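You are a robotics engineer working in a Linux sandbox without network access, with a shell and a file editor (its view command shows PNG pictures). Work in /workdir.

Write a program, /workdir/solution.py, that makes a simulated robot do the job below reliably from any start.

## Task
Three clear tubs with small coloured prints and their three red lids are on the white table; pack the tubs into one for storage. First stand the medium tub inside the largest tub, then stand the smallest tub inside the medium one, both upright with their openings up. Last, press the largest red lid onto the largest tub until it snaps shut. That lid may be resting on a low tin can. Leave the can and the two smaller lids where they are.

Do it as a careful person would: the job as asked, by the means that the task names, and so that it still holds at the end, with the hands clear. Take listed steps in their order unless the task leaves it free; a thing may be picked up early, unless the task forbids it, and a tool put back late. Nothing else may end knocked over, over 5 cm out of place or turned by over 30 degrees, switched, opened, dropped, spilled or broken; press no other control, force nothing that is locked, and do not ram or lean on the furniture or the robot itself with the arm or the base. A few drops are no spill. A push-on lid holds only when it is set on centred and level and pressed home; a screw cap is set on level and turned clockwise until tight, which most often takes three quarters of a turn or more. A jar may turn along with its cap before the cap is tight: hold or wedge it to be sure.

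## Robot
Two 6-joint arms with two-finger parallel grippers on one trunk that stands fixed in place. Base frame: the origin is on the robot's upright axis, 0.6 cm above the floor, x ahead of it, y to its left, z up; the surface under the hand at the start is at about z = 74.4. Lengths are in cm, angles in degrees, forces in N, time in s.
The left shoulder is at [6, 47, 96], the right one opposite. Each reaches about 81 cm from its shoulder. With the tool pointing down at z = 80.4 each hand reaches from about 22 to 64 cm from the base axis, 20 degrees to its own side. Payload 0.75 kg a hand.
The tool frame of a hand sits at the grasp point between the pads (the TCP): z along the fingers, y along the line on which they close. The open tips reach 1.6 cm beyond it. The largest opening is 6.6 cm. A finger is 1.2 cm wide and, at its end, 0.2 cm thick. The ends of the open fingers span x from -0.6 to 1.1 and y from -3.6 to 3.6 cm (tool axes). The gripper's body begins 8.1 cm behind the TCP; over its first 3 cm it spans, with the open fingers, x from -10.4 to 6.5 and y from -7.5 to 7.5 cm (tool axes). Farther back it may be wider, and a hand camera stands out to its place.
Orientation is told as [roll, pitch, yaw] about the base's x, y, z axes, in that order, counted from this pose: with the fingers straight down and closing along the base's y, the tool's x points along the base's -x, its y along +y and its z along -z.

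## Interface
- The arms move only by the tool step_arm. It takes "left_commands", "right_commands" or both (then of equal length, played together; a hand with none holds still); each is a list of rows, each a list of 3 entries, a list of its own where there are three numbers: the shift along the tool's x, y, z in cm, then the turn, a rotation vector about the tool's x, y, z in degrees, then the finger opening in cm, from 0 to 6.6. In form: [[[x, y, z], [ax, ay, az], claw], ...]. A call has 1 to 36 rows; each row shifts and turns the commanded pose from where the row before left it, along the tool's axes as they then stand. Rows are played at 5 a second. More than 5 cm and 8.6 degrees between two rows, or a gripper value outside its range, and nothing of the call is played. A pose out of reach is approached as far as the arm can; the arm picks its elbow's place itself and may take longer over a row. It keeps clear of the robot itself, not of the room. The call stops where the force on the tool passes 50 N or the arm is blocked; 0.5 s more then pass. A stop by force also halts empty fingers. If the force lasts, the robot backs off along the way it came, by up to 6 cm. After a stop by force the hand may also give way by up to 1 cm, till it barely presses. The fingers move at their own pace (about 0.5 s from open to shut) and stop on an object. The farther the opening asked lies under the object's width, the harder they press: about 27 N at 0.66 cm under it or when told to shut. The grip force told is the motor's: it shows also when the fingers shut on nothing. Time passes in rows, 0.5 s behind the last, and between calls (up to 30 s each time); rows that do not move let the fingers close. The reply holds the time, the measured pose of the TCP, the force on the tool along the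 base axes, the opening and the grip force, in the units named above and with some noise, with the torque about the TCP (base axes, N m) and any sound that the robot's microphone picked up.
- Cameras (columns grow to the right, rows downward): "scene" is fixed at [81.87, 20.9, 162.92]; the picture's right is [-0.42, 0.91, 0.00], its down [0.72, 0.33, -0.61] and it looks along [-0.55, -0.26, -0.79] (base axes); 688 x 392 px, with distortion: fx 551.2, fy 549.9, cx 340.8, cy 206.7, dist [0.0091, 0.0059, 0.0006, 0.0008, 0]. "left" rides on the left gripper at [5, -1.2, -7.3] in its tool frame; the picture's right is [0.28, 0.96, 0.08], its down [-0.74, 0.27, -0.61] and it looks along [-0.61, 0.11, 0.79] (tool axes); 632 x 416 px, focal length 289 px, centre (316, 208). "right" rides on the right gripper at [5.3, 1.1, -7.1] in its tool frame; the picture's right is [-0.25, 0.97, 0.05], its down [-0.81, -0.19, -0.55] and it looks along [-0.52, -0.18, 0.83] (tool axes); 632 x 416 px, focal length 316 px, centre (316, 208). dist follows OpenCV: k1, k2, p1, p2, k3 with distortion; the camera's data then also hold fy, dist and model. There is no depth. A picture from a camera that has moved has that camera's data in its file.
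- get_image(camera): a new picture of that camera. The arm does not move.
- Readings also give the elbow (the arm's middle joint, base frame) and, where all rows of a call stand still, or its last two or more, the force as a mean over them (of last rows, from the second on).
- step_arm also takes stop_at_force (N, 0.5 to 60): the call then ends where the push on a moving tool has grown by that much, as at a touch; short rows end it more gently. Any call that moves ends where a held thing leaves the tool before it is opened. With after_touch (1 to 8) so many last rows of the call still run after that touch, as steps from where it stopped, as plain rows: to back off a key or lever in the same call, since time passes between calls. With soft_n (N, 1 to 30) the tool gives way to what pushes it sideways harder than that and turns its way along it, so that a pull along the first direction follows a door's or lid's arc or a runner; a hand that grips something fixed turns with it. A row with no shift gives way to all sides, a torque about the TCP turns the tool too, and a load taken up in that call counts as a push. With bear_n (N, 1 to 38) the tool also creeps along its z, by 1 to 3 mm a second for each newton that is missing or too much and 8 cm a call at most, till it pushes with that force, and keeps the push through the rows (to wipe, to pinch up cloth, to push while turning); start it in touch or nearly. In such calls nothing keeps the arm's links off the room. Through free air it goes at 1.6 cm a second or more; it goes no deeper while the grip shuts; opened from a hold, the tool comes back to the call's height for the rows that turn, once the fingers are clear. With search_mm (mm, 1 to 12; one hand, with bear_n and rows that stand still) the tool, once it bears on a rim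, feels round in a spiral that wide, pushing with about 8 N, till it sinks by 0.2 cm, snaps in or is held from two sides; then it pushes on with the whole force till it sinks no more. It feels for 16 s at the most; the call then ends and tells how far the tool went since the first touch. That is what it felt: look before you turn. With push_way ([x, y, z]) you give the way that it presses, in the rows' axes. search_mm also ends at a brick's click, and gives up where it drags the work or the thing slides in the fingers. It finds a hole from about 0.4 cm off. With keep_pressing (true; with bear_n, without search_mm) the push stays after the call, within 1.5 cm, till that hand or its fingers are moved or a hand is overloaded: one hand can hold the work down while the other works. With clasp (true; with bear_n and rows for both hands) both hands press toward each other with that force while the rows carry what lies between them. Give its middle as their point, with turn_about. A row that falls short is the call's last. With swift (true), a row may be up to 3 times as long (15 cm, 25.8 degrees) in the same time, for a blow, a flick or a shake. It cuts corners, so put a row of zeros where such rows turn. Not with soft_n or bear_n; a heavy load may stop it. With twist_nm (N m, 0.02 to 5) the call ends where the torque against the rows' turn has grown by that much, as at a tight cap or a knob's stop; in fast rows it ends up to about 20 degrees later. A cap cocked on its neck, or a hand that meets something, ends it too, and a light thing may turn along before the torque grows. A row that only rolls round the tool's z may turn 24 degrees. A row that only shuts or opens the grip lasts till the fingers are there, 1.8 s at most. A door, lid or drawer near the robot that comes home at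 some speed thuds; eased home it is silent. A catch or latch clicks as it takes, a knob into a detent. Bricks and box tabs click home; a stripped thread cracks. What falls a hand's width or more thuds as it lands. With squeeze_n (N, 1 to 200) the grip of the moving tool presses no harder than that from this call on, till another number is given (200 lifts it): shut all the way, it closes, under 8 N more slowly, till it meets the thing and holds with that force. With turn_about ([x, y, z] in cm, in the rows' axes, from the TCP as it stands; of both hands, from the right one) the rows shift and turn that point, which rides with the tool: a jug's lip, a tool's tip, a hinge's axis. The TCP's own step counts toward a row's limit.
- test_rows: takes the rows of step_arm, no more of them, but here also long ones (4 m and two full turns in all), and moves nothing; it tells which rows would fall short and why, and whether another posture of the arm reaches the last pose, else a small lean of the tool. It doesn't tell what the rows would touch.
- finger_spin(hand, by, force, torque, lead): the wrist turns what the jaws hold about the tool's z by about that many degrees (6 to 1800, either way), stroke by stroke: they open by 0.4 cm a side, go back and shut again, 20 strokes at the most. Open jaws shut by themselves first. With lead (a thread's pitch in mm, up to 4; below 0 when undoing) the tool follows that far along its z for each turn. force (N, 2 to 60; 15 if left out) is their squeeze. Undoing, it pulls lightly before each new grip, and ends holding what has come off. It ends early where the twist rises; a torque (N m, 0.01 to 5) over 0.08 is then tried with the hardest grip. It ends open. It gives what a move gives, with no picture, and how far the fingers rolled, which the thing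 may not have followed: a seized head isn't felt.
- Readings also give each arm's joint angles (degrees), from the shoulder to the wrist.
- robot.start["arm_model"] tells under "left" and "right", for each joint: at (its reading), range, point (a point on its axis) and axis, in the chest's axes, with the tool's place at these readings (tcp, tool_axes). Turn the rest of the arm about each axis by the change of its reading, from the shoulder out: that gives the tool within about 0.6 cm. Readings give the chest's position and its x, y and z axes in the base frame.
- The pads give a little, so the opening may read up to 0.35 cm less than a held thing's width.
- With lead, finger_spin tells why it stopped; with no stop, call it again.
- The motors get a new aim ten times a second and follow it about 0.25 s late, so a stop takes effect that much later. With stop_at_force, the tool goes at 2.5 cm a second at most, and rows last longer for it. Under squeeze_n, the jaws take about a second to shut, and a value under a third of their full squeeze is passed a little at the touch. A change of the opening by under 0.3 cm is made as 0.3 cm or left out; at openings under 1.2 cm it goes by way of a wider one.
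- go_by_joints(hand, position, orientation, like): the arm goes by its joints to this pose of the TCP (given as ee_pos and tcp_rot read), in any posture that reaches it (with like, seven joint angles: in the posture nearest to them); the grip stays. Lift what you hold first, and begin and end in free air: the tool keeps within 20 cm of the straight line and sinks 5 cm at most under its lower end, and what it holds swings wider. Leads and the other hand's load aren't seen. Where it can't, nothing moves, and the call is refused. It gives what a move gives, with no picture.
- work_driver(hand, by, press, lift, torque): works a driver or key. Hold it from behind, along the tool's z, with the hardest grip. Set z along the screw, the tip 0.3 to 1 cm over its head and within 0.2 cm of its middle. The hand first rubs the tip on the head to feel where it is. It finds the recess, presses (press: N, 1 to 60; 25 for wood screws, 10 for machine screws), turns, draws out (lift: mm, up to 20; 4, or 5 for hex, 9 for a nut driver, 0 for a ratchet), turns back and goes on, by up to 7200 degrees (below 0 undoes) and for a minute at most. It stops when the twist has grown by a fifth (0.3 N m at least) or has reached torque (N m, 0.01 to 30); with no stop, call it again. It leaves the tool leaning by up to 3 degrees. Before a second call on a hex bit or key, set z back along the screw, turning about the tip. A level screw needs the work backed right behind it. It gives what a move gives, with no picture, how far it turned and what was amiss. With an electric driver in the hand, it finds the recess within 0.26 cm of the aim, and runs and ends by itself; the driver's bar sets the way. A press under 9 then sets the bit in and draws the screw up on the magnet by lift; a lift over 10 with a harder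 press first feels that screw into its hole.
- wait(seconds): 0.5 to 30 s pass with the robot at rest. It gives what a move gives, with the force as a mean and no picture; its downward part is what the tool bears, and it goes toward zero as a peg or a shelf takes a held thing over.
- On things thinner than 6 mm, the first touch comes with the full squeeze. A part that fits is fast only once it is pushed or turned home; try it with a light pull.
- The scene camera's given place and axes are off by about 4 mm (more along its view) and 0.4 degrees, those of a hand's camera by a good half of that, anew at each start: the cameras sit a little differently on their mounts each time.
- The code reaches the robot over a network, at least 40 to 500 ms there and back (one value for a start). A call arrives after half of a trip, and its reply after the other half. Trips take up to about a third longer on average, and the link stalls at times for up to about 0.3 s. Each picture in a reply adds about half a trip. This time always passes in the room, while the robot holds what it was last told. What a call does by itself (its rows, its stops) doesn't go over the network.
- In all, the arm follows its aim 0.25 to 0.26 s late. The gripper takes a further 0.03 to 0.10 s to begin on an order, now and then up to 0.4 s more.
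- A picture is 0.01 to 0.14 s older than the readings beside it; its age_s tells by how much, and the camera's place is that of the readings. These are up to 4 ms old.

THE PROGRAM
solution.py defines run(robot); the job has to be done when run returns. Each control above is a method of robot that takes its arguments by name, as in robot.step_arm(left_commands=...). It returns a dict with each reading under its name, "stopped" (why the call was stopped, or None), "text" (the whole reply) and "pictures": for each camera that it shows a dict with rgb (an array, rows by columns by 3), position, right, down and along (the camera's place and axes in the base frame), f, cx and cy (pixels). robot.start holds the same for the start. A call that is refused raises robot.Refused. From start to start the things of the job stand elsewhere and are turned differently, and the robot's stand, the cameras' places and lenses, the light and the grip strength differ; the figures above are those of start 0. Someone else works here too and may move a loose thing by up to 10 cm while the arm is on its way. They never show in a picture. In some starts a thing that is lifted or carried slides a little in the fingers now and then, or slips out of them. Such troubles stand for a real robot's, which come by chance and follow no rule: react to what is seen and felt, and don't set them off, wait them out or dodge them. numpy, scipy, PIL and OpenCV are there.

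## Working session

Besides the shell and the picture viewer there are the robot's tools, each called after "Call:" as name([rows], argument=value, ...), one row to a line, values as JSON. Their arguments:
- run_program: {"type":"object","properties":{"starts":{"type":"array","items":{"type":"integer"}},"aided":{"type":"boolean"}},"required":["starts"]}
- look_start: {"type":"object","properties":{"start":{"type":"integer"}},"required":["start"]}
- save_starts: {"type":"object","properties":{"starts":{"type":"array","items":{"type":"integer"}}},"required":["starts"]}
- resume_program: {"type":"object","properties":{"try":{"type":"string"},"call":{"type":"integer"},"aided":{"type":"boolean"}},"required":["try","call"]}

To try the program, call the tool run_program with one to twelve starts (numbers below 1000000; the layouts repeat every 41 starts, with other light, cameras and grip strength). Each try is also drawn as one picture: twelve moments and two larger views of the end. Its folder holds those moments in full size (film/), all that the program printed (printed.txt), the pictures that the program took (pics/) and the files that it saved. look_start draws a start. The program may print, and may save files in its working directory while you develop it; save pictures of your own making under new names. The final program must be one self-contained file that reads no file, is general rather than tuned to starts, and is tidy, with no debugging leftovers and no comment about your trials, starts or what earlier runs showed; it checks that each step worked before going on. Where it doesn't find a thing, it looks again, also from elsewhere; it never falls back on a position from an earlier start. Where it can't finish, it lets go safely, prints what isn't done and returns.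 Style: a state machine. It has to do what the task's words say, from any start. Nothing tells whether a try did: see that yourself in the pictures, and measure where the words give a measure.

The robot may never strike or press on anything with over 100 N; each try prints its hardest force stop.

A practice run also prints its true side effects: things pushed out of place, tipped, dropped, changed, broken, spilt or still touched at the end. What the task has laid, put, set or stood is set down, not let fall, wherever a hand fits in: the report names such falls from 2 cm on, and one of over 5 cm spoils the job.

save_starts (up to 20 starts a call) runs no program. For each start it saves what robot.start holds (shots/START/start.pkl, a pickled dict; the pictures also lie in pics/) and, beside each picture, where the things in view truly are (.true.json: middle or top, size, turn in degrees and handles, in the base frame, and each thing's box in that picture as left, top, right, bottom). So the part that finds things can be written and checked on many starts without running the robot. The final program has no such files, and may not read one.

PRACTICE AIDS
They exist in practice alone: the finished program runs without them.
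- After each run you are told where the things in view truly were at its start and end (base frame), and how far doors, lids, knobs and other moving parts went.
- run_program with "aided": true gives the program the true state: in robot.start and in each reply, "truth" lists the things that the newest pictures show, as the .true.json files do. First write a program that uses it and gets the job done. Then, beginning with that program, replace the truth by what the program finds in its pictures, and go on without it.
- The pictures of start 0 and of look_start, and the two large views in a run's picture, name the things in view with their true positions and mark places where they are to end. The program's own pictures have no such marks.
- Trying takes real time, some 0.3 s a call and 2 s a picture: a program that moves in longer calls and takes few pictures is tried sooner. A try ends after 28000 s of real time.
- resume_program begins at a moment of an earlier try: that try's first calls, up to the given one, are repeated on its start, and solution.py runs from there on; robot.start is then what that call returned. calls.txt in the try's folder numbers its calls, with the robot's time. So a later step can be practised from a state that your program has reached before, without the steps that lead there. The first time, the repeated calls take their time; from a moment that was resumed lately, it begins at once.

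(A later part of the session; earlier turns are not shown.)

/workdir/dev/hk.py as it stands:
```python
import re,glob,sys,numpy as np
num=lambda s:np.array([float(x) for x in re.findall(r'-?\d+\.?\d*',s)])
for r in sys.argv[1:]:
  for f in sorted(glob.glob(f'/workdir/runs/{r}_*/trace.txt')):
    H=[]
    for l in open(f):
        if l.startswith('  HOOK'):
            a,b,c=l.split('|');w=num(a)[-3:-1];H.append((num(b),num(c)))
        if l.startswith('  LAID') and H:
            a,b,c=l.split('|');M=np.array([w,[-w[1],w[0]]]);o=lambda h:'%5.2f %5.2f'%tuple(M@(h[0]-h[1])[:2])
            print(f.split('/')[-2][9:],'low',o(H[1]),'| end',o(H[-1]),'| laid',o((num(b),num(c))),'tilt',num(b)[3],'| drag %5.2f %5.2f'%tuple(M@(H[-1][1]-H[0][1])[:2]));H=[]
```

Call:
run_program(starts=[1013,1020,128,141,161,162,163,164,165,166], aided=true)

```text
start 1013: the program ran to its end; ended at 251 s after 174 calls; force stops 0; side effects: none; picture: runs/049_start1013/film.png
truly, at the start (base frame, cm): medium printed tub middle [60.2, -7.4, 78.5], turned 102.0 degrees; tub large top [60.8, 17.8, 76.0], turned 176.0 degrees; small printed tub middle [34.4, -11.7, 77.9], turned -118.0 degrees; large printed tub middle [60.8, 17.8, 79.1], turned 176.0 degrees; large lid middle [40.5, 20.7, 79.7], turned -116.0 degrees; can of tuna middle [40.5, 20.7, 77.6], turned -116.0 degrees; washing-up liquid pump middle [63.4, 37.9, 93.6], slid to -0.0 (shut 0.0, open 1.3); washing-up liquid middle [62.8, 39.0, 83.1], turned 27.0 degrees
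truly, at the end (base frame, cm): medium printed tub middle [60.5, 19.1, 78.8], turned 123.0 degrees; tub large top [60.5, 18.6, 76.0], turned 176.0 degrees; small printed tub middle [60.8, 19.6, 78.5], turned -73.0 degrees; tub medium top [60.5, 19.1, 76.3], turned 123.0 degrees; large printed tub middle [60.5, 18.6, 79.1], turned 176.0 degrees; washing-up liquid pump middle [63.4, 37.9, 93.6], slid to -0.0 (shut 0.0, open 1.3); kitchen scale middle [29.6, 70.5, 76.6], turned -88.0 degrees; can of tuna middle [40.6, 20.7, 77.6], turned -116.0 degrees; washing-up liquid middle [62.8, 39.0, 83.1], turned 27.0 degrees
truly, parts that move: washing-up liquid pump slides from 0 (shut) to 13 (open) mm: -0 at the start, -0 to -0 on the way, -0 at the end
scout: the large tub stands elsewhere than planned for
approach: the medium tub is not seen where it was
approach: the large lid lies otherwise than planned for
Done: the tubs are nested and the lid is snapped on.

start 1020: the program ran to its end; ended at 278 s after 154 calls; force stops 0; side effects: none; picture: runs/049_start1020/film.png
truly, at the start (base frame, cm): medium printed tub middle [50.2, -12.0, 76.9], turned 162.0 degrees; tub large top [48.3, 4.1, 74.4], turned 130.0 degrees; small printed tub middle [23.4, -8.8, 76.3], turned -12.0 degrees; tub medium top [50.2, -12.0, 74.4], turned 162.0 degrees; large printed tub middle [48.3, 4.1, 77.5], turned 130.0 degrees; large lid middle [52.5, 20.5, 78.0], turned -102.0 degrees; can of tuna middle [52.5, 20.5, 76.0], turned -102.0 degrees; kitchen scale tare button middle [30.1, 50.0, 76.0], slid to -0.0 (shut 0.0, open 0.2)
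truly, at the end (base frame, cm): large printed tub middle [47.7, 4.0, 77.5], turned 130.0 degrees; kitchen scale tare button middle [30.1, 50.0, 76.0], slid to -0.0 (shut 0.0, open 0.2); kitchen scale middle [33.5, 59.6, 75.0], turned -52.0 degrees
truly, parts that move: kitchen scale tare button slides from 0 (shut) to 2 (open) mm: -0 at the start, -0 to -0 on the way, -0 at the end
grasp: the left arm stopped in row 7 (left hand): the held thing left the tool; the commanded pose is now the measured one
Done: the tubs are nested and the lid is snapped on.

start 128: the program ran to its end; ended at 213 s after 146 calls; force stops 0; side effects: none; picture: runs/049_start128/film.png
truly, at the start (base frame, cm): medium printed tub middle [16.0, -65.7, 78.6], turned 93.0 degrees; tub large top [50.7, -51.4, 76.1], turned 43.0 degrees; small printed tub middle [27.6, -34.4, 78.0], turned 103.0 degrees; tub medium top [16.0, -65.7, 76.1], turned 93.0 degrees; large printed tub middle [50.7, -51.4, 79.2], turned 43.0 degrees; porridge oats box middle [-9.7, -77.3, 86.5], turned -124.0 degrees; washing-up liquid pump middle [34.6, -61.9, 93.7], slid to -0.0 (shut 0.0, open 1.3); medium lid middle [34.2, -79.8, 76.2], turned -120.0 degrees; large lid middle [52.6, -22.6, 79.7], turned -121.0 degrees; washing-up liquid middle [35.6, -61.3, 83.1], turned -58.0 degrees; kitchen scale tare button middle [61.5, 14.9, 77.7], slid to -0.0 (shut 0.0, open 0.2)
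truly, at the end (base frame, cm): medium printed tub middle [50.3, -51.2, 78.9], turned 145.0 degrees; large printed tub middle [50.3, -51.5, 79.2], turned 39.0 degrees; washing-up liquid pump middle [34.6, -61.9, 93.7], slid to -0.0 (shut 0.0, open 1.3); washing-up liquid middle [35.6, -61.3, 83.1], turned -58.0 degrees; large lid middle [50.3, -51.5, 82.3], turned -163.0 degrees; small lid middle [49.0, -68.6, 76.2], turned -114.0 degrees
truly, parts that move: washing-up liquid pump slides from 0 (shut) to 13 (open) mm: -0 at the start, -0 to -0 on the way, -0 at the end; kitchen scale tare button slides from 0 (shut) to 2 (open) mm: -0 at the start, -0 to -0 on the way, -0 at the end
approach: the small tub is not seen where it was
Done: the tubs are nested and the lid is snapped on.

start 141: the program ran to its end; ended at 225 s after 157 calls; force stops 1, the hardest at 53 N; side effects: none; picture: runs/049_start141/film.png
truly, at the start (base frame, cm): medium printed tub middle [48.4, -21.4, 78.3], turned -52.0 degrees; tub large top [47.5, 5.8, 75.8], turned -76.0 degrees; small printed tub middle [26.3, 0.3, 77.7], turned 38.0 degrees; tub medium top [48.4, -21.4, 75.8], turned -52.0 degrees; large printed tub middle [47.5, 5.8, 78.9], turned -76.0 degrees; large lid middle [40.0, 31.6, 79.5], turned -141.0 degrees; small lid middle [61.6, -4.1, 76.0], turned -119.0 degrees; funnel middle [71.4, 9.2, 81.8], turned -38.0 degrees; medium lid middle [65.8, -23.2, 76.0], turned -65.0 degrees
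truly, at the end (base frame, cm): large printed tub middle [48.1, 4.7, 78.9], turned -64.0 degrees; kitchen scale tare button middle [22.2, 63.2, 77.4], slid to -0.0 (shut 0.0, open 0.2); can of tuna middle [40.2, 31.5, 77.4], turned -141.0 degrees; porridge oats box middle [58.8, -48.3, 85.8], turned 77.0 degrees; kitchen scale middle [28.8, 71.1, 76.4], turned -72.0 degrees
truly, parts that move: kitchen scale tare button slides from 0 (shut) to 2 (open) mm: -0 at the start, -0 to -0 on the way, -0 at the end; washing-up liquid pump slides from 0 (shut) to 13 (open) mm: -0 at the start, -0 to -0 on the way, -0 at the end
press: the lid does not snap
press: the lid does not snap
Done: the tubs are nested and the lid is snapped on.

start 161: the program ran to its end; ended at 172 s after 138 calls; force stops 0; side effects: none; picture: runs/049_start161/film.png
truly, at the start (base frame, cm): medium printed tub middle [40.9, -35.2, 78.1], turned 56.0 degrees; tub large top [44.1, -13.3, 75.6], turned 78.0 degrees; small printed tub middle [23.3, -22.6, 77.5], turned -156.0 degrees; tub medium top [40.9, -35.2, 75.6], turned 56.0 degrees; large printed tub middle [44.1, -13.3, 78.7], turned 78.0 degrees; large lid middle [45.6, 11.1, 79.3], turned -100.0 degrees; can of tuna middle [45.6, 11.1, 77.2], turned -100.0 degrees; porridge oats box middle [40.3, -58.1, 86.1], turned -97.0 degrees; washing-up liquid pump middle [58.7, -55.8, 93.2], slid to -0.0 (shut 0.0, open 1.3); medium lid middle [59.0, -36.3, 75.8], turned -102.0 degrees; kitchen roll middle [70.4, 0.5, 86.8], turned -161.0 degrees; small lid middle [60.7, -16.3, 75.8], turned -131.0 degrees; washing-up liquid middle [58.0, -56.7, 82.6], turned 140.0 degrees
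truly, at the end (base frame, cm): medium printed tub middle [44.1, -14.1, 78.4], turned 75.0 degrees; tub large top [44.0, -13.8, 75.6], turned 78.0 degrees; small printed tub middle [43.8, -13.8, 78.1], turned -163.0 degrees; tub medium top [44.1, -14.1, 75.9], turned 75.0 degrees; large printed tub middle [44.0, -13.8, 78.7], turned 78.0 degrees; porridge oats box middle [40.3, -58.1, 86.1], turned -97.0 degrees; kitchen scale tare button middle [29.7, 58.3, 77.2], slid to -0.0 (shut 0.0, open 0.2); kitchen scale middle [38.7, 63.0, 76.2], turned -95.0 degrees; washing-up liquid middle [58.0, -56.7, 82.6], turned 140.0 degrees; large lid middle [44.0, -13.8, 81.9], turned -149.0 degrees; medium lid middle [59.0, -36.3, 75.8], turned -102.0 degrees
truly, parts that move: washing-up liquid pump slides from 0 (shut) to 13 (open) mm: -0 at the start, -0 to -0 on the way, -0 at the end; kitchen scale tare button slides from 0 (shut) to 2 (open) mm: -0 at the start, -0 to -0 on the way, -0 at the end
approach: the large lid lies otherwise than planned for
Done: the tubs are nested and the lid is snapped on.

start 162: the program ran to its end; ended at 262 s after 183 calls; force stops 0; side effects: none; picture: runs/049_start162/film.png
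truly, at the start (base frame, cm): medium printed tub middle [70.0, -22.0, 78.3], turned 68.0 degrees; tub large top [53.1, -0.5, 75.8], turned 105.0 degrees; small printed tub middle [37.3, -5.8, 77.7], turned 70.0 degrees; tub medium top [70.0, -22.0, 75.8], turned 68.0 degrees; large printed tub middle [53.1, -0.5, 78.9], turned 105.0 degrees; porridge oats box middle [60.4, -49.9, 86.1], turned -56.0 degrees
truly, at the end (base frame, cm): medium printed tub middle [53.8, -0.4, 78.6], turned 78.0 degrees; tub large top [53.4, -0.3, 75.8], turned 106.0 degrees; small printed tub middle [54.3, -0.6, 78.3], turned 14.0 degrees; large printed tub middle [53.4, -0.3, 78.9], turned 106.0 degrees; porridge oats box middle [60.4, -49.9, 86.1], turned -56.0 degrees; kitchen scale middle [39.8, 67.0, 76.4], turned -54.0 degrees
approach: the medium tub lies otherwise than planned for
approach: the medium tub is not seen where it was
approach: the medium tub lies otherwise than planned for
approach: the small tub lies otherwise than planned for
Done: the tubs are nested and the lid is snapped on.

start 163: the program ran to its end; ended at 165 s after 125 calls; force stops 0; side effects: none; picture: runs/049_start163/film.png
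truly, at the start (base frame, cm): medium printed tub middle [62.3, -21.1, 77.6], turned 32.0 degrees; tub large top [44.2, 5.1, 75.1], turned 111.0 degrees; small printed tub middle [35.8, -8.3, 77.0], turned 8.0 degrees; tub medium top [62.3, -21.1, 75.1], turned 32.0 degrees; large printed tub middle [44.2, 5.1, 78.2], turned 111.0 degrees; large lid middle [43.3, 22.0, 78.8], turned -104.0 degrees; porridge oats box middle [63.3, -52.2, 85.3], turned -111.0 degrees
truly, at the end (base frame, cm): medium printed tub middle [43.6, 5.2, 77.9], turned 61.0 degrees; large printed tub middle [43.5, 4.9, 78.2], turned 111.0 degrees; porridge oats box middle [63.3, -52.2, 85.3], turned -111.0 degrees; can of tuna middle [43.3, 22.0, 76.7], turned -104.0 degrees
Done: the tubs are nested and the lid is snapped on.

start 164: the program ran to its end; ended at 270 s after 179 calls; force stops 0; side effects: none; picture: runs/049_start164/film.png
truly, at the start (base frame, cm): medium printed tub middle [53.4, -27.1, 77.1], turned -178.0 degrees; tub large top [52.1, -9.4, 74.6], turned 138.0 degrees; small printed tub middle [35.5, -19.8, 76.5], turned -49.0 degrees; tub medium top [53.4, -27.1, 74.6], turned -178.0 degrees; large printed tub middle [52.1, -9.4, 77.7], turned 138.0 degrees; large lid middle [40.4, 25.3, 78.3], turned -70.0 degrees; can of tuna middle [40.4, 25.3, 76.2], turned -70.0 degrees; porridge oats box middle [61.4, -49.8, 85.6], turned -40.0 degrees; small lid middle [67.0, -14.1, 74.8], turned -123.0 degrees; medium lid middle [69.3, -33.7, 74.8], turned -102.0 degrees
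truly, at the end (base frame, cm): medium printed tub middle [51.9, -10.2, 77.4], turned -145.0 degrees; tub large top [52.1, -9.8, 74.6], turned 137.0 degrees; small printed tub middle [52.3, -10.5, 77.1], turned -65.0 degrees; tub medium top [51.9, -10.2, 74.9], turned -145.0 degrees; large printed tub middle [52.1, -9.8, 77.7], turned 137.0 degrees; kitchen scale middle [30.5, 69.0, 75.2], turned -85.0 degrees; can of tuna middle [40.4, 25.3, 76.2], turned -70.0 degrees
carry: the large tub has moved
Done: the tubs are nested and the lid is snapped on.

start 165: the program ran to its end; ended at 281 s after 153 calls; force stops 0; side effects: none; picture: runs/049_start165/film.png
truly, at the start (base frame, cm): medium printed tub middle [66.1, -26.4, 77.9], turned 66.0 degrees; tub large top [57.5, -0.7, 75.4], turned 13.0 degrees; small printed tub middle [42.1, -13.6, 77.3], turned 126.0 degrees; tub medium top [66.1, -26.4, 75.4], turned 66.0 degrees; large printed tub middle [57.5, -0.7, 78.5], turned 13.0 degrees; large lid middle [46.9, 24.1, 79.0], turned -131.0 degrees; can of tuna middle [46.9, 24.1, 77.0], turned -131.0 degrees; porridge oats box middle [56.4, -56.6, 85.1], turned 63.0 degrees; funnel middle [65.3, 27.6, 81.3], turned 160.0 degrees
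truly, at the end (base frame, cm): medium printed tub middle [58.1, -0.7, 78.2], turned 62.0 degrees; large printed tub middle [57.6, -0.5, 78.5], turned 13.0 degrees; kitchen scale middle [32.1, 61.4, 76.0], turned -93.0 degrees; porridge oats box middle [56.4, -56.6, 85.1], turned 63.0 degrees; can of tuna middle [46.9, 24.1, 77.0], turned -131.0 degrees
approach: the medium tub is not seen where it was
Done: the tubs are nested and the lid is snapped on.

start 166: the program ran to its end; ended at 221 s after 128 calls; force stops 0; side effects: none; picture: runs/049_start166/film.png
truly, at the start (base frame, cm): medium printed tub middle [58.2, -21.9, 77.8], turned 113.0 degrees; tub large top [55.3, 1.8, 75.3], turned -117.0 degrees; small printed tub middle [43.0, -11.1, 77.2], turned 163.0 degrees; tub medium top [58.2, -21.9, 75.3], turned 113.0 degrees; large printed tub middle [55.3, 1.8, 78.4], turned -117.0 degrees; large lid middle [53.0, 21.8, 79.0], turned -42.0 degrees; kitchen scale tare button middle [30.5, 45.2, 76.9], slid to -0.0 (shut 0.0, open 0.2); medium lid middle [72.9, -18.3, 75.5], turned -36.0 degrees; washing-up liquid pump middle [80.3, 12.1, 92.9], slid to -0.0 (shut 0.0, open 1.3); small lid middle [70.1, 0.8, 75.5], turned -60.0 degrees; kitchen scale middle [34.8, 54.5, 75.9], turned -57.0 degrees
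truly, at the end (base frame, cm): medium printed tub middle [54.1, 2.1, 78.1], turned -164.0 degrees; large printed tub middle [54.3, 1.7, 78.4], turned -107.0 degrees; kitchen scale tare button middle [30.5, 45.2, 76.9], slid to -0.0 (shut 0.0, open 0.2); kitchen scale middle [34.8, 54.5, 75.9], turned -57.0 degrees
truly, parts that move: kitchen scale tare button slides from 0 (shut) to 2 (open) mm: -0 at the start, -0 to -0 on the way, -0 at the end; washing-up liquid pump slides from 0 (shut) to 13 (open) mm: -0 at the start, -0 to -0 on the way, -0 at the end
Done: the tubs are nested and the lid is snapped on.
```

```bash
cd /workdir; python3 dev/hk.py 049; grep -h PARALLAX runs/049_*/trace.txt | awk '{print $NF}' | sort -n | sed -n '1p;$p'; grep "HOOK\|LAID\|AFTER\|  press" runs/049_start141/trace.txt | cut -c1-140; grep "option" runs/049_start141/trace.txt | tail -1; grep "HOOK\|LAID\|AFTER" runs/049_start166/trace.txt | cut -c1-140
```

```text
1013 low  0.41 -0.18 | end -0.01  0.10 | laid  0.00  0.00 tilt 0.0 | drag -0.89 -0.34
1020 low  0.53  0.08 | end  0.00  0.00 | laid  0.00  0.00 tilt 0.0 | drag -0.63 -0.06
128 low  0.63  0.01 | end  0.10 -0.03 | laid  0.19 -0.06 tilt 2.0 | drag -0.66 -0.11
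141 low  0.76 -0.33 | end -0.15 -0.28 | laid -0.23 -0.16 tilt 2.0 | drag -0.23 -0.16
161 low  0.85 -0.06 | end  0.25 -0.13 | laid  0.13 -0.07 tilt 3.0 | drag -0.41 -0.02
162 low  0.72 -0.02 | end  0.00  0.00 | laid  0.00  0.00 tilt 0.0 | drag -0.39 -0.13
163 low  0.54  0.02 | end  0.00  0.00 | laid  0.00  0.00 tilt 0.0 | drag -0.63  0.01
164 low  0.76  0.01 | end  0.22 -0.01 | laid  0.22 -0.01 tilt 2.0 | drag -0.67  0.03
165 low  0.81  0.00 | end  0.09  0.05 | laid  0.00  0.00 tilt 0.0 | drag -0.40 -0.11
166 low  0.78 -0.11 | end  0.09  0.05 | laid  0.00  0.00 tilt 0.0 | drag -0.49 -0.54
-0.03
0.03
  HOOK 9.0 0.75 [ 0.01 -0.04  0.09] [ 0.17 -0.99 -0.  ] | true [46.6, 4.4] 84.6 tilt 8 | true [46.7, 5.2] 82.2 tilt 0
  HOOK 9.0 0.65 [ 0.04 -0.05  0.07] [ 0.17 -0.99 -0.  ] | true [46.5, 4.4] 83.7 tilt 8 | true [46.7, 5.2] 82.2 tilt 0
  HOOK 9.0 -0.3 [0.08 0.01 0.  ] [ 0.17 -0.99 -0.  ] | true [46.4, 5.3] 83.7 tilt 7 | true [46.6, 5.4] 82.2 tilt 0
  HOOK 5.0 -0.45 [-0.    0.06 -0.06] [ 0.17 -0.99 -0.  ] | true [46.2, 5.5] 83.4 tilt 3 | true [46.5, 5.4] 82.2 tilt 0
  LAID | true [46.3, 5.6] 83.2 tilt 2 | true [46.5, 5.4] 82.2 tilt 0
  press 6 [ 0.01  0.   -0.04] [ 12.5 -11.9  17.4] False
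  press 10 [ 0.02  0.   -0.03] [ 8.7 -7.5 20.3] False
  press 14 [ 0.02  0.01 -0.03] [ 0.3 -0.8 23.6] False
  press 18 [ 0.02  0.01 -0.03] [-4.7  4.7 27. ] False
  press 22 [ 0.02  0.02 -0.04] [-11.6  10.6  31.3] False
  press 26 [ 0.02  0.02 -0.04] [ 3.9 -4.7 38.9] False
  AFTER | true [46.3, 5.6] 83.2 tilt 2 | true [46.5, 5.4] 82.2 tilt 0 0
  AFTER | true [48.0, 4.7] 82.7 tilt 0 | true [48.0, 4.7] 82.2 tilt 0 0
  press 6 [-0.01  0.01 -0.04] [-11.3  11.8  12.9] False
  press 10 [ 0.03 -0.02 -0.05] [ 0.  -0.2 19.9] False
  press 14 [ 0.03  0.03 -0.13] [-7.   6.2 21.7] True
  AFTER | true [48.1, 4.7] 82.6 tilt 0 | true [48.1, 4.7] 82.2 tilt 0 1
  option left 1.62 -31 [0.06 5.68 1.17] [ -39.88   27.58    0.58    0.     31.   -100.12] [46.86  5.94 83.39]
  HOOK 9.0 0.75 [0.08 0.03 0.06] [-0.53 -0.85 -0.  ] | true [54.0, 0.4] 84.1 tilt 9 | true [54.5, 1.1] 81.7 tilt 0
  HOOK 9.0 0.65 [ 0.09  0.02 -0.02] [-0.53 -0.85 -0.  ] | true [54.0, 0.5] 83.2 tilt 8 | true [54.5, 1.1] 81.7 tilt 0
  HOOK 9.0 -0.3 [-0.03 -0.08 -0.12] [-0.53 -0.85 -0.  ] | true [54.2, 1.6] 83.4 tilt 6 | true [54.4, 1.7] 81.7 tilt 0
  HOOK 5.0 -0.45 [-0.01 -0.04 -0.15] [-0.53 -0.85 -0.  ] | true [54.3, 1.7] 82.8 tilt 3 | true [54.3, 1.8] 81.7 tilt 0
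  LAID | true [54.3, 1.7] 82.5 tilt 0 | true [54.3, 1.7] 81.7 tilt 0
  AFTER | true [54.3, 1.7] 82.1 tilt 0 | true [54.3, 1.7] 81.7 tilt 0 1
```

```bash
cd /workdir; grep -n "HOOKING" src/*.py | head; cat dev/final.py; cat dev/mk.sh; ls; ls runs 2>/dev/null | tail -5
```

```text
src/p6_job.py:15:HOOKING = (  # the lid's slant, how far it lies beyond its seat, and how far above it
src/p6_job.py:424:        for slant, beyond, height in HOOKING:
import glob,re,ast
s=''.join(open(f).read() for f in sorted(glob.glob('/workdir/src/p*.py')))
s=''.join(l for l in s.splitlines(True) if not l.lstrip().startswith('trace('))
assert 'trace' not in s and 'TRUE' not in s
ast.parse(s);open('/workdir/solution.py','w').write(s);print(len(s.splitlines()),'lines; longest',max(map(len,s.splitlines())))
# mk.sh [extra python text]  -> development build
cd /workdir; cat src/p*.py dev/dbg.txt > solution.py; printf '%s\n' "$1" >> solution.py; python3 -c "import solution"
dev
pics
runs
shots
solution.py
src
start0
049_start162
049_start163
049_start164
049_start165
049_start166
```

```bash
cd /workdir; sed -n 1,40p src/p6_job.py; sed -n 375,520p src/p6_job.py
```

```text
# ------------------------------------------------------------------------------------------------
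# The job
# ------------------------------------------------------------------------------------------------

PARKED = np.array([0.0, 24, 32, 0, 0, 0])  # station: drawn in, and higher than anything on the table
NESTED = {MEDIUM: FLOOR + MEDIUM.height - LARGE.height,  # where each rim ends, counted from the large tub's
          SMALL: 2 * FLOOR + SMALL.height - LARGE.height,
          LID: LID_RESTING}
ROUGH = Leeway(4.5, 1.6, 8.0, aslant=True)            # for a thing that was last seen from elsewhere
WIDE = Leeway(3.0, 1.4, 4.0)                          # ... from a hand's width away
NEAR = Leeway(1.8, 0.9, 4.0, aslant=True, least=0.4)  # ... from a little farther off
CLOSE = Leeway(1.0, 0.4, 2.0, least=0.35)             # ... from almost here
STILL = Leeway(0.3, 0.25, 1.5)                        # ... a moment ago
INSET = 1.3  # the fingers shut so far inside the rim of a lid on the can, where they cannot tip it
HOOKING = (  # the lid's slant, how far it lies beyond its seat, and how far above it
    (SLANT, 0.75, 0.5), (SLANT, 0.65, -0.3), (SLANT, -0.3, -0.4), (5.0, -0.45, -0.4))
PRESSES = (Hand.push_home, Hand.seek, Hand.push_home)  # tried in turn before the lid is laid anew
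PATIENCE = 30  # setbacks after which the job is given up


class Job:
    """The state machine. Each state is a method that returns the next one; a Setback leads to recover > plan.

    begin > survey (> search) > plan (> scout) > approach > grasp > carry, and from there
      with a tub:          nest (> peer) > inspect > plan
      with the lid:        lay_lid > press > finish
      for the other hand:  put_down > plan
    """

    def __init__(self, robot):
        self.link = Link(robot)
        self.hands = [Hand(self.link, side) for side in ("left", "right")]
        self.room = Room()
        self.places = {}  # kind: where it was last seen lying
        self.nested = {}  # kind: how far off centre it stands in the large tub
        self.planner = Planner(self.hands, self.room, self.places)
        self.todo = [MEDIUM, SMALL, LID]
        self.leads, self.doubts = [], []    # where things may be, and where they were looked for in vain
        self.guesses = {}                   # kind: the lead that its place rests on, until its size is confirmed
        self.first_look = None              # the camera's place and the thing's centre at the last rough look
        self.set_down(Disc(self.transfer.goal.centre, self.hand.vertical), self.transfer.place_yaw)
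        return self.plan

    def nest(self):
        """Lower the tub into the large one, off centre by the room that the outer finger needs."""
        kind, hand = self.kind, self.hand
        offset = self.nested.get(MEDIUM, np.zeros(3))
        rims = {LARGE: self.mouth} | {k: self.mouth.raised(NESTED[k]).moved(offset) for k in self.nested}
        entry = kind.height + 1.5 - NESTED[kind]
        hand.glide(self.seated().moved(offset + entry * UP), 0.5)
        self.check_hold()
        low = self.seated().moved(offset)
        shift = self.hold.berth(kind, low, rims)
        low = low.moved(shift * [1, 1, 0])
        hand.settle(low.moved((entry - 0.7) * UP), 0.3, 2)
        hand.glide(low.moved((shift[2] + 1.8) * UP), 0.3, touching=True)
        hand.glide(low.moved(shift[2] * UP), 0.2, touching=True)
        trace('  low', hand.pose.place - low.place - shift[2] * UP, self.check_hold(), TRUE(LARGE))
        self.let_go(1.0, self.mouth.raised(NESTED[kind]).moved(offset))
        hand.opening = FINGERS_OPEN
        hand.glide(self.transfer.hold.viewing(hand.pose, 6))
        return self.inspect

    def peer(self):
        """Bring a camera over the large tub, in which a tub that is lost from sight may have ended."""
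        self.may_be_inside = False
        self.point_at(Disc(self.places[LARGE].centre))
        return self.inspect

    def inspect(self):
        """See that the tub stands level on the bottom of the one around it."""
        view = self.hand.view()
        self.look(LARGE, WIDE if self.may_be_inside else ROUGH, view)
        if not self.stands_inside(self.kind, view):
            raise self.failure_here(f"the {self.kind.name} is not seen inside the large tub")
        self.may_be_inside = False
        self.todo.pop(0)
        return self.plan

    def lay_lid(self):
        """Hook the slanted lid's far edge over the rim, which centres it, and lower it like a hinged one."""
        hand = self.hand
        hand.glide(self.hold.slanted(self.seated(), SLANT).moved(1.5 * (UP + self.hold.inward(hand.pose))), 0.4)
        self.check_hold()
        self.link.snapped, self.presses = False, list(PRESSES)
        self.places[LARGE] = hand.actual(self.mouth)
        self.places[LID] = self.places[LARGE].raised(LID_RESTING)
        seated = self.seated()
        inward = unit((seated.axes @ (self.hold.disc.centre - self.hold.pinch)) * [1, 1, 0])
        for slant, beyond, height in HOOKING:
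            pose = self.hold.slanted(seated, slant).moved(beyond * inward + height * UP)
            hand.glide(pose, 0.1, touching=True)
            trace('  HOOK', slant, beyond, (hand.pose.place - pose.place) @ np.array([inward, np.cross(UP, inward), UP]).T, inward, hand.view() and TRUE(LID), TRUE(LARGE))
        self.let_go(1.8, self.mouth.raised(LID_RESTING).moved(beyond * inward))
        trace('  LAID', hand.view() and TRUE(LID), TRUE(LARGE))
        return self.press

    def press(self):
        """Push the lid's middle down with shut fingers until it snaps."""
        hold, yaw = self.point_at(Disc(self.places[LID].centre))
        hand, lid = self.hand, self.look(LID, ROUGH)
        centre, axis = self.places[LID]
        on_tub = apart(centre, self.places[LARGE].centre) < 4 or centre[2] > self.planner.table + LARGE.height - 0.5
        if not on_tub or angle(axis, UP) > 13:
            self.presses.clear()
            raise Setback("the lid does not lie flat on the tub")
        self.places[LARGE] = self.places[LID].raised(-LID_RESTING)
        push = self.presses.pop(0)
        hand.glide(hold.viewing(hold.pose(lid.raised(2), yaw), 4))
        lid = self.look(LID, NEAR)
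        hand.opening = 0.0
        hand.glide(hold.pose(lid.raised(1.5), yaw), 0.4)
        hand.glide(hold.pose(lid.raised(-LID.bite), yaw), 0.2, touching=True)
        push(hand)
        trace('  AFTER', hand.view() and TRUE(LID), TRUE(LARGE), int(self.link.snapped))
        if not self.link.snapped:
            raise Setback("the lid does not snap")
        self.todo.pop(0)
        return self.finish

    def finish(self):
        self.park()

    def recover(self):
        """Get the hand clear and start the step afresh."""
        self.mishap = self.hand.pose.place
        self.get_clear()
        return self.plan

    def give_up(self):
        self.get_clear()
        return self.finish


def run(robot):
    Job(robot).run()
```

```bash
cd /workdir; sed -i 's/(SLANT, -0.3, -0.4), (5.0, -0.45, -0.4))/(SLANT, -0.2, -0.4), (5.0, -0.35, -0.4))/' src/p6_job.py; sed -n 15,17p src/p6_job.py; mkdir -p dev/src_v7; cp src/*.py dev/src_v7/; python3 dev/final.py; python3 -c "import solution"; cp solution.py dev/final_v7.py; grep -n "open(\|print(" solution.py | head -20; python3 -m pyflakes solution.py 2>&1 | head
```

```text
HOOKING = (  # the lid's slant, how far it lies beyond its seat, and how far above it
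    (SLANT, 0.75, 0.5), (SLANT, 0.65, -0.3), (SLANT, -0.2, -0.4), (5.0, -0.35, -0.4))
PRESSES = (Hand.push_home, Hand.seek, Hand.push_home)  # tried in turn before the lid is laid anew
1539 lines; longest 120
1143:                print(f"{state.__name__}: {setback}")
1151:        print("Not done: " + "; ".join(steps[kind] for kind in self.todo) if self.todo
python3.13: No module named pyflakes
```

Call:
run_program(starts=[1028,1029,1030,1031,1032,1033,1034,1035,1036,1037,1038,1039])

```text
start 1028: the program ran to its end; ended at 204 s after 120 calls; force stops 0; side effects: none; picture: runs/050_start1028/film.png
truly, at the start (base frame, cm): medium printed tub middle [44.9, -3.7, 76.8], turned 106.0 degrees; tub large top [41.2, 16.0, 74.3], turned 72.0 degrees; small printed tub middle [24.6, -9.4, 76.2], turned -6.0 degrees; tub medium top [44.9, -3.7, 74.3], turned 106.0 degrees; large printed tub middle [41.2, 16.0, 77.4], turned 72.0 degrees; large lid middle [39.6, 32.8, 78.0], turned -114.0 degrees; can of tuna middle [39.6, 32.8, 75.9], turned -114.0 degrees; small lid middle [57.5, 3.6, 74.5], turned -140.0 degrees; kitchen scale tare button middle [22.8, 62.4, 75.9], slid to -0.0 (shut 0.0, open 0.2); medium lid middle [60.3, -12.6, 74.5], turned -122.0 degrees
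truly, at the end (base frame, cm): medium printed tub middle [41.0, 16.1, 77.1], turned 144.0 degrees; tub large top [40.6, 16.2, 74.3], turned 70.0 degrees; small printed tub middle [40.4, 16.4, 76.8], turned 29.0 degrees; large printed tub middle [40.6, 16.2, 77.4], turned 70.0 degrees; can of tuna middle [39.5, 32.7, 75.9], turned -114.0 degrees; kitchen scale tare button middle [22.8, 62.4, 75.9], slid to -0.0 (shut 0.0, open 0.2); kitchen scale middle [28.9, 70.7, 74.9], turned -69.0 degrees; large lid middle [40.6, 16.2, 80.6], turned -129.0 degrees
truly, parts that move: kitchen scale tare button slides from 0 (shut) to 2 (open) mm: -0 at the start, -0 to -0 on the way, -0 at the end
Done: the tubs are nested and the lid is snapped on.

start 1029: the program ran to its end; ended at 228 s after 127 calls; force stops 0; side effects: none; picture: runs/050_start1029/film.png
truly, at the start (base frame, cm): medium printed tub middle [60.6, 20.0, 77.3], turned 33.0 degrees; tub large top [43.4, 49.8, 74.8], turned -19.0 degrees; small printed tub middle [43.8, 27.4, 76.7], turned 75.0 degrees; tub medium top [60.6, 20.0, 74.8], turned 33.0 degrees; large printed tub middle [43.4, 49.8, 77.9], turned -19.0 degrees; large lid middle [24.3, 42.8, 78.5], turned -43.0 degrees; can of tuna middle [24.3, 42.8, 76.4], turned -43.0 degrees; porridge oats box middle [41.9, 76.4, 85.8], turned -144.0 degrees
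truly, at the end (base frame, cm): medium printed tub middle [43.8, 49.2, 77.6], turned 61.0 degrees; tub large top [43.5, 49.1, 74.8], turned -19.0 degrees; small printed tub middle [44.3, 49.8, 77.3], turned 103.0 degrees; tub medium top [43.8, 49.2, 75.1], turned 61.0 degrees; large printed tub middle [43.5, 49.1, 77.9], turned -19.0 degrees; large lid middle [43.5, 49.1, 81.1], turned -33.0 degrees; can of tuna middle [24.4, 43.5, 76.4], turned -46.0 degrees; porridge oats box middle [41.9, 76.4, 85.8], turned -144.0 degrees
Done: the tubs are nested and the lid is snapped on.

start 1030: the program ran to its end; ended at 213 s after 121 calls; force stops 0; side effects: none; picture: runs/050_start1030/film.png
truly, at the start (base frame, cm): medium printed tub middle [16.2, -66.5, 78.6], turned 99.0 degrees; tub large top [50.7, -51.4, 76.1], turned 43.0 degrees; small printed tub middle [27.5, -34.4, 78.0], turned 103.0 degrees; tub medium top [16.2, -66.5, 76.1], turned 99.0 degrees; large printed tub middle [50.7, -51.4, 79.2], turned 43.0 degrees; porridge oats box middle [-9.8, -77.3, 86.5], turned -124.0 degrees; washing-up liquid pump middle [34.5, -62.0, 93.7], slid to -0.0 (shut 0.0, open 1.3); medium lid middle [34.2, -79.9, 76.2], turned -120.0 degrees; washing-up liquid middle [35.5, -61.4, 83.1], turned -58.0 degrees
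truly, at the end (base frame, cm): medium printed tub middle [50.5, -51.5, 78.9], turned -96.0 degrees; large printed tub middle [50.4, -51.0, 79.2], turned 43.0 degrees; washing-up liquid pump middle [34.5, -62.0, 93.7], slid to -0.0 (shut 0.0, open 1.3); washing-up liquid middle [35.5, -61.4, 83.1], turned -58.0 degrees; large lid middle [50.4, -51.0, 82.3], turned -155.0 degrees; small lid middle [49.0, -68.6, 76.2], turned -114.0 degrees; can of tuna middle [52.6, -22.6, 77.7], turned -121.0 degrees
truly, parts that move: washing-up liquid pump slides from 0 (shut) to 13 (open) mm: -0 at the start, -0 to -0 on the way, -0 at the end; kitchen scale tare button slides from 0 (shut) to 2 (open) mm: -0 at the start, -0 to -0 on the way, -0 at the end
Done: the tubs are nested and the lid is snapped on.

start 1031: the program ran to its end; ended at 182 s after 120 calls; force stops 0; side effects: none; picture: runs/050_start1031/film.png
truly, at the start (base frame, cm): medium printed tub middle [45.4, -33.8, 77.6], turned 16.0 degrees; tub large top [44.8, -9.8, 75.1], turned 176.0 degrees; small printed tub middle [24.0, -13.3, 77.0], turned 110.0 degrees; tub medium top [45.4, -33.8, 75.1], turned 16.0 degrees; large printed tub middle [44.8, -9.8, 78.2], turned 176.0 degrees; kitchen roll middle [56.2, -55.6, 86.3], turned -53.0 degrees; porridge oats box middle [41.8, -61.7, 85.8], turned -109.0 degrees; large lid middle [42.7, 18.4, 78.8], turned -101.0 degrees; medium lid middle [61.1, -38.3, 75.3], turned -46.0 degrees; can of tuna middle [42.7, 18.4, 76.7], turned -101.0 degrees; small lid middle [62.4, -18.8, 75.3], turned -131.0 degrees
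truly, at the end (base frame, cm): medium printed tub middle [44.6, -10.1, 77.9], turned 28.0 degrees; small printed tub middle [44.0, -10.3, 77.6], turned 78.0 degrees; large printed tub middle [44.8, -9.7, 78.2], turned 176.0 degrees; porridge oats box middle [41.8, -61.7, 85.8], turned -109.0 degrees; kitchen roll middle [56.2, -55.6, 86.3], turned -53.0 degrees; kitchen scale middle [42.5, 60.3, 75.7], turned -104.0 degrees; can of tuna middle [42.7, 18.4, 76.7], turned -101.0 degrees
truly, parts that move: kitchen scale tare button slides from 0 (shut) to 2 (open) mm: -0 at the start, -0 to -0 on the way, -0 at the end
Done: the tubs are nested and the lid is snapped on.

start 1032: the program ran to its end; ended at 199 s after 133 calls; force stops 0; side effects: none; picture: runs/050_start1032/film.png
truly, at the start (base frame, cm): medium printed tub middle [18.6, -109.4, 78.6], turned -149.0 degrees; tub large top [47.5, -84.0, 76.1], turned 2.0 degrees; small printed tub middle [11.2, -92.6, 78.0], turned 59.0 degrees; tub medium top [18.6, -109.4, 76.1], turned -149.0 degrees; large printed tub middle [47.5, -84.0, 79.2], turned 2.0 degrees; washing-up liquid pump middle [43.5, -61.3, 93.7], slid to -0.0 (shut 0.0, open 1.3); washing-up liquid middle [43.2, -60.1, 83.2], turned 17.0 degrees
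truly, at the end (base frame, cm): medium printed tub middle [47.2, -83.8, 78.9], turned -100.0 degrees; tub large top [47.0, -84.0, 76.1], turned 1.0 degrees; small printed tub middle [47.6, -83.3, 78.6], turned 97.0 degrees; tub medium top [47.2, -83.8, 76.4], turned -100.0 degrees; large printed tub middle [47.0, -84.0, 79.2], turned 1.0 degrees; washing-up liquid pump middle [43.5, -61.3, 93.7], slid to -0.0 (shut 0.0, open 1.3); washing-up liquid middle [43.2, -60.1, 83.2], turned 17.0 degrees; funnel middle [60.4, -55.6, 82.1], turned -122.0 degrees
truly, parts that move: washing-up liquid pump slides from 0 (shut) to 13 (open) mm: -0 at the start, -0 to -0 on the way, -0 at the end
approach: the large lid lies otherwise than planned for
Done: the tubs are nested and the lid is snapped on.

start 1033: the program ran to its end; ended at 167 s after 121 calls; force stops 0; side effects: none; picture: runs/050_start1033/film.png
truly, at the start (base frame, cm): medium printed tub middle [34.6, -11.1, 78.6], turned -108.0 degrees; tub large top [34.6, 4.6, 76.1], turned -83.0 degrees; small printed tub middle [22.2, -11.9, 78.0], turned 95.0 degrees; tub medium top [34.6, -11.1, 76.1], turned -108.0 degrees; large printed tub middle [34.6, 4.6, 79.2], turned -83.0 degrees; large lid middle [47.9, 29.6, 79.7], turned -130.0 degrees; can of tuna middle [47.9, 29.6, 77.7], turned -130.0 degrees; small lid middle [52.0, -0.9, 76.2], turned -142.0 degrees; medium lid middle [54.7, -20.6, 76.2], turned -130.0 degrees; washing-up liquid pump middle [56.5, -41.6, 93.7], slid to -0.0 (shut 0.0, open 1.3); washing-up liquid middle [57.3, -40.8, 83.1], turned -43.0 degrees
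truly, at the end (base frame, cm): medium printed tub middle [34.2, 4.7, 78.9], turned -100.0 degrees; small printed tub middle [33.9, 5.1, 78.6], turned 45.0 degrees; large printed tub middle [33.9, 4.5, 79.2], turned -84.0 degrees; porridge oats box middle [47.1, -57.0, 85.8], turned -71.0 degrees; washing-up liquid pump middle [56.5, -41.6, 93.7], slid to -0.0 (shut 0.0, open 1.3); kitchen scale tare button middle [25.8, 63.6, 77.7], slid to -0.0 (shut 0.0, open 0.2); kitchen scale middle [34.4, 69.1, 76.7], turned -90.0 degrees; washing-up liquid middle [57.3, -40.8, 83.1], turned -43.0 degrees; can of tuna middle [47.9, 29.6, 77.7], turned -130.0 degrees
truly, parts that move: washing-up liquid pump slides from 0 (shut) to 13 (open) mm: -0 at the start, -0 to -0 on the way, -0 at the end; kitchen scale tare button slides from 0 (shut) to 2 (open) mm: -0 at the start, -0 to -0 on the way, -0 at the end
Done: the tubs are nested and the lid is snapped on.

start 1034: the program ran to its end; ended at 284 s after 142 calls; force stops 0; side effects: none; picture: runs/050_start1034/film.png
truly, at the start (base frame, cm): medium printed tub middle [73.7, 46.6, 78.7], turned -44.0 degrees; tub large top [60.1, 58.2, 76.2], turned -56.0 degrees; small printed tub middle [65.7, 38.5, 78.1], turned 128.0 degrees; tub medium top [73.7, 46.6, 76.2], turned -44.0 degrees; large printed tub middle [60.1, 58.2, 79.3], turned -56.0 degrees
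truly, at the end (base frame, cm): medium printed tub middle [60.0, 57.9, 79.0], turned -105.0 degrees; large printed tub middle [59.8, 57.8, 79.3], turned -55.0 degrees; funnel middle [41.5, 73.9, 82.2], turned 83.0 degrees; large lid middle [59.8, 57.8, 82.5], turned -61.0 degrees
approach: the small tub is not seen where it was
Done: the tubs are nested and the lid is snapped on.

start 1035: the program ran to its end; ended at 246 s after 154 calls; force stops 0; side effects: none; picture: runs/050_start1035/film.png
truly, at the start (base frame, cm): medium printed tub middle [47.4, -16.1, 77.4], turned 112.0 degrees; tub large top [44.8, -2.1, 74.9], turned -22.0 degrees; small printed tub middle [24.3, 10.6, 76.8], turned -106.0 degrees; tub medium top [47.4, -16.1, 74.9], turned 112.0 degrees; large printed tub middle [44.8, -2.1, 78.0], turned -22.0 degrees; large lid middle [40.1, 18.7, 78.6], turned -88.0 degrees; can of tuna middle [40.1, 18.7, 76.5], turned -88.0 degrees; medium lid middle [61.6, -15.4, 75.1], turned -72.0 degrees; porridge oats box middle [62.1, -35.4, 85.0], turned 36.0 degrees; small lid middle [63.2, 2.6, 75.1], turned -37.0 degrees; kitchen roll middle [73.7, -5.4, 86.1], turned -32.0 degrees
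truly, at the end (base frame, cm): medium printed tub middle [45.3, -1.9, 77.7], turned 139.0 degrees; small printed tub middle [44.6, -1.8, 77.4], turned -127.0 degrees; large printed tub middle [45.3, -2.1, 78.0], turned -22.0 degrees; kitchen scale tare button middle [34.9, 58.3, 76.5], slid to -0.0 (shut 0.0, open 0.2); kitchen scale middle [41.6, 66.0, 75.5], turned -73.0 degrees; porridge oats box middle [62.1, -35.4, 85.0], turned 36.0 degrees; can of tuna middle [40.3, 18.6, 76.5], turned -88.0 degrees
truly, parts that move: kitchen scale tare button slides from 0 (shut) to 2 (open) mm: -0 at the start, -0 to -0 on the way, -0 at the end
approach: the medium tub is not seen where it was
approach: the medium tub lies otherwise than planned for
Done: the tubs are nested and the lid is snapped on.

start 1036: the program ran to its end; ended at 209 s after 126 calls; force stops 0; side effects: none; picture: runs/050_start1036/film.png
truly, at the start (base frame, cm): medium printed tub middle [49.1, -20.8, 77.1], turned 135.0 degrees; tub large top [43.4, -2.3, 74.6], turned -101.0 degrees; small printed tub middle [29.2, -18.4, 76.5], turned 155.0 degrees; tub medium top [49.1, -20.8, 74.6], turned 135.0 degrees; large printed tub middle [43.4, -2.3, 77.7], turned -101.0 degrees; washing-up liquid pump middle [60.7, -42.1, 92.2], slid to -0.0 (shut 0.0, open 1.3); washing-up liquid middle [61.5, -41.2, 81.7], turned -40.0 degrees; medium lid middle [61.6, -27.9, 74.8], turned -98.0 degrees; kitchen roll middle [72.2, -17.1, 85.8], turned -74.0 degrees; porridge oats box middle [53.4, -62.7, 85.9], turned -101.0 degrees; small lid middle [60.8, -11.7, 74.8], turned -39.0 degrees; large lid middle [57.1, 11.6, 78.3], turned -128.0 degrees; can of tuna middle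 [57.1, 11.6, 76.2], turned -128.0 degrees
truly, at the end (base frame, cm): medium printed tub middle [43.7, -2.0, 77.4], turned 159.0 degrees; small printed tub middle [44.2, -2.2, 77.1], turned 88.0 degrees; large printed tub middle [43.9, -2.1, 77.7], turned -100.0 degrees; washing-up liquid pump middle [60.7, -42.1, 92.2], slid to -0.0 (shut 0.0, open 1.3); kitchen scale tare button middle [41.3, 56.5, 76.3], slid to -0.0 (shut 0.0, open 0.2); porridge oats box middle [53.4, -62.7, 85.9], turned -101.0 degrees; kitchen scale middle [50.5, 61.0, 75.2], turned -97.0 degrees; washing-up liquid middle [61.5, -41.2, 81.7], turned -40.0 degrees
truly, parts that move: washing-up liquid pump slides from 0 (shut) to 13 (open) mm: -0 at the start, -0 to -0 on the way, -0 at the end; kitchen scale tare button slides from 0 (shut) to 2 (open) mm: -0 at the start, -0 to -0 on the way, -0 at the end
Done: the tubs are nested and the lid is snapped on.

start 1037: the program ran to its end; ended at 265 s after 139 calls; force stops 0; side effects: none; picture: runs/050_start1037/film.png
truly, at the start (base frame, cm): medium printed tub middle [54.7, -23.2, 77.9], turned -121.0 degrees; tub large top [61.1, 13.5, 75.4], turned 61.0 degrees; small printed tub middle [39.8, 5.0, 77.3], turned 44.0 degrees; tub medium top [54.7, -23.2, 75.4], turned -121.0 degrees; large printed tub middle [61.1, 13.5, 78.5], turned 61.0 degrees; porridge oats box middle [64.2, -55.0, 85.4], turned -76.0 degrees; large lid middle [39.1, 25.1, 79.1], turned -98.0 degrees
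truly, at the end (base frame, cm): large printed tub middle [61.1, 13.9, 78.5], turned 61.0 degrees; can of tuna middle [39.1, 25.1, 77.0], turned -98.0 degrees; porridge oats box middle [64.2, -55.0, 85.4], turned -76.0 degrees
truly, parts that move: kitchen scale tare button slides from 0 (shut) to 2 (open) mm: -0 at the start, -0 to -0 on the way, -0 at the end
Done: the tubs are nested and the lid is snapped on.

start 1038: the program ran to its end; ended at 194 s after 125 calls; force stops 0; side effects: none; picture: runs/050_start1038/film.png
truly, at the start (base frame, cm): medium printed tub middle [51.4, -27.2, 77.6], turned -34.0 degrees; tub large top [43.8, -8.7, 75.1], turned -109.0 degrees; small printed tub middle [30.1, -23.9, 77.0], turned -104.0 degrees; tub medium top [51.4, -27.2, 75.1], turned -34.0 degrees; large printed tub middle [43.8, -8.7, 78.2], turned -109.0 degrees; large lid middle [38.5, 28.2, 78.8], turned -91.0 degrees; can of tuna middle [38.5, 28.2, 76.7], turned -91.0 degrees; porridge oats box middle [52.1, -51.6, 85.0], turned -18.0 degrees; washing-up liquid pump middle [65.3, -48.6, 92.7], slid to -0.0 (shut 0.0, open 1.3); small lid middle [64.2, -13.5, 75.3], turned -108.0 degrees
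truly, at the end (base frame, cm): medium printed tub middle [44.5, -8.2, 77.9], turned -11.0 degrees; tub large top [44.2, -7.9, 75.1], turned -103.0 degrees; small printed tub middle [44.3, -7.8, 77.6], turned -103.0 degrees; large printed tub middle [44.2, -7.9, 78.2], turned -103.0 degrees; porridge oats box middle [52.1, -51.6, 85.0], turned -18.0 degrees; kitchen scale tare button middle [22.2, 65.2, 76.7], slid to -0.0 (shut 0.0, open 0.2); can of tuna middle [38.6, 28.2, 76.7], turned -91.0 degrees; kitchen scale middle [30.4, 71.4, 75.7], turned -86.0 degrees
truly, parts that move: washing-up liquid pump slides from 0 (shut) to 13 (open) mm: -0 at the start, -0 to -0 on the way, -0 at the end; kitchen scale tare button slides from 0 (shut) to 2 (open) mm: -0 at the start, -0 to -0 on the way, -0 at the end
Done: the tubs are nested and the lid is snapped on.

start 1039: the program ran to its end; ended at 363 s after 241 calls; force stops 2, the hardest at 51 N; side effects: none; picture: runs/050_start1039/film.png
truly, at the start (base frame, cm): medium printed tub middle [62.6, -29.1, 77.5], turned -152.0 degrees; tub large top [54.4, -6.6, 75.0], turned -62.0 degrees; small printed tub middle [39.3, -1.0, 76.9], turned -31.0 degrees; tub medium top [62.6, -29.1, 75.0], turned -152.0 degrees; large printed tub middle [54.4, -6.6, 78.1], turned -62.0 degrees; porridge oats box middle [49.9, -67.4, 84.7], turned -93.0 degrees; large lid middle [52.4, 14.9, 78.7], turned -50.0 degrees; can of tuna middle [52.4, 14.9, 76.6], turned -50.0 degrees; microwave door middle [45.0, -114.3, 105.8], turned to 0.0 degrees (shut 0.0, open 100.0)
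truly, at the end (base frame, cm): medium printed tub middle [54.8, -7.1, 77.8], turned -115.0 degrees; tub large top [54.9, -7.5, 75.0], turned -60.0 degrees; small printed tub middle [55.0, -6.6, 77.5], turned -61.0 degrees; tub medium top [54.8, -7.1, 75.3], turned -115.0 degrees; large printed tub middle [54.9, -7.5, 78.1], turned -60.0 degrees; porridge oats box middle [49.9, -67.4, 84.7], turned -93.0 degrees; washing-up liquid pump middle [65.4, -46.8, 92.6], slid to -0.0 (shut 0.0, open 1.3); washing-up liquid middle [66.1, -45.9, 82.1], turned -36.0 degrees
truly, parts that move: microwave door turns from 0 (shut) to 100 (open) degrees: 0 at the start, 0 to 0 on the way, 0 at the end; kitchen scale tare button slides from 0 (shut) to 2 (open) mm: -0 at the start, -0 to -0 on the way, -0 at the end; washing-up liquid pump slides from 0 (shut) to 13 (open) mm: -0 at the start, -0 to -0 on the way, -0 at the end
press: the lid does not snap
press: the lid does not snap
press: the lid does not snap
Done: the tubs are nested and the lid is snapped on.
```

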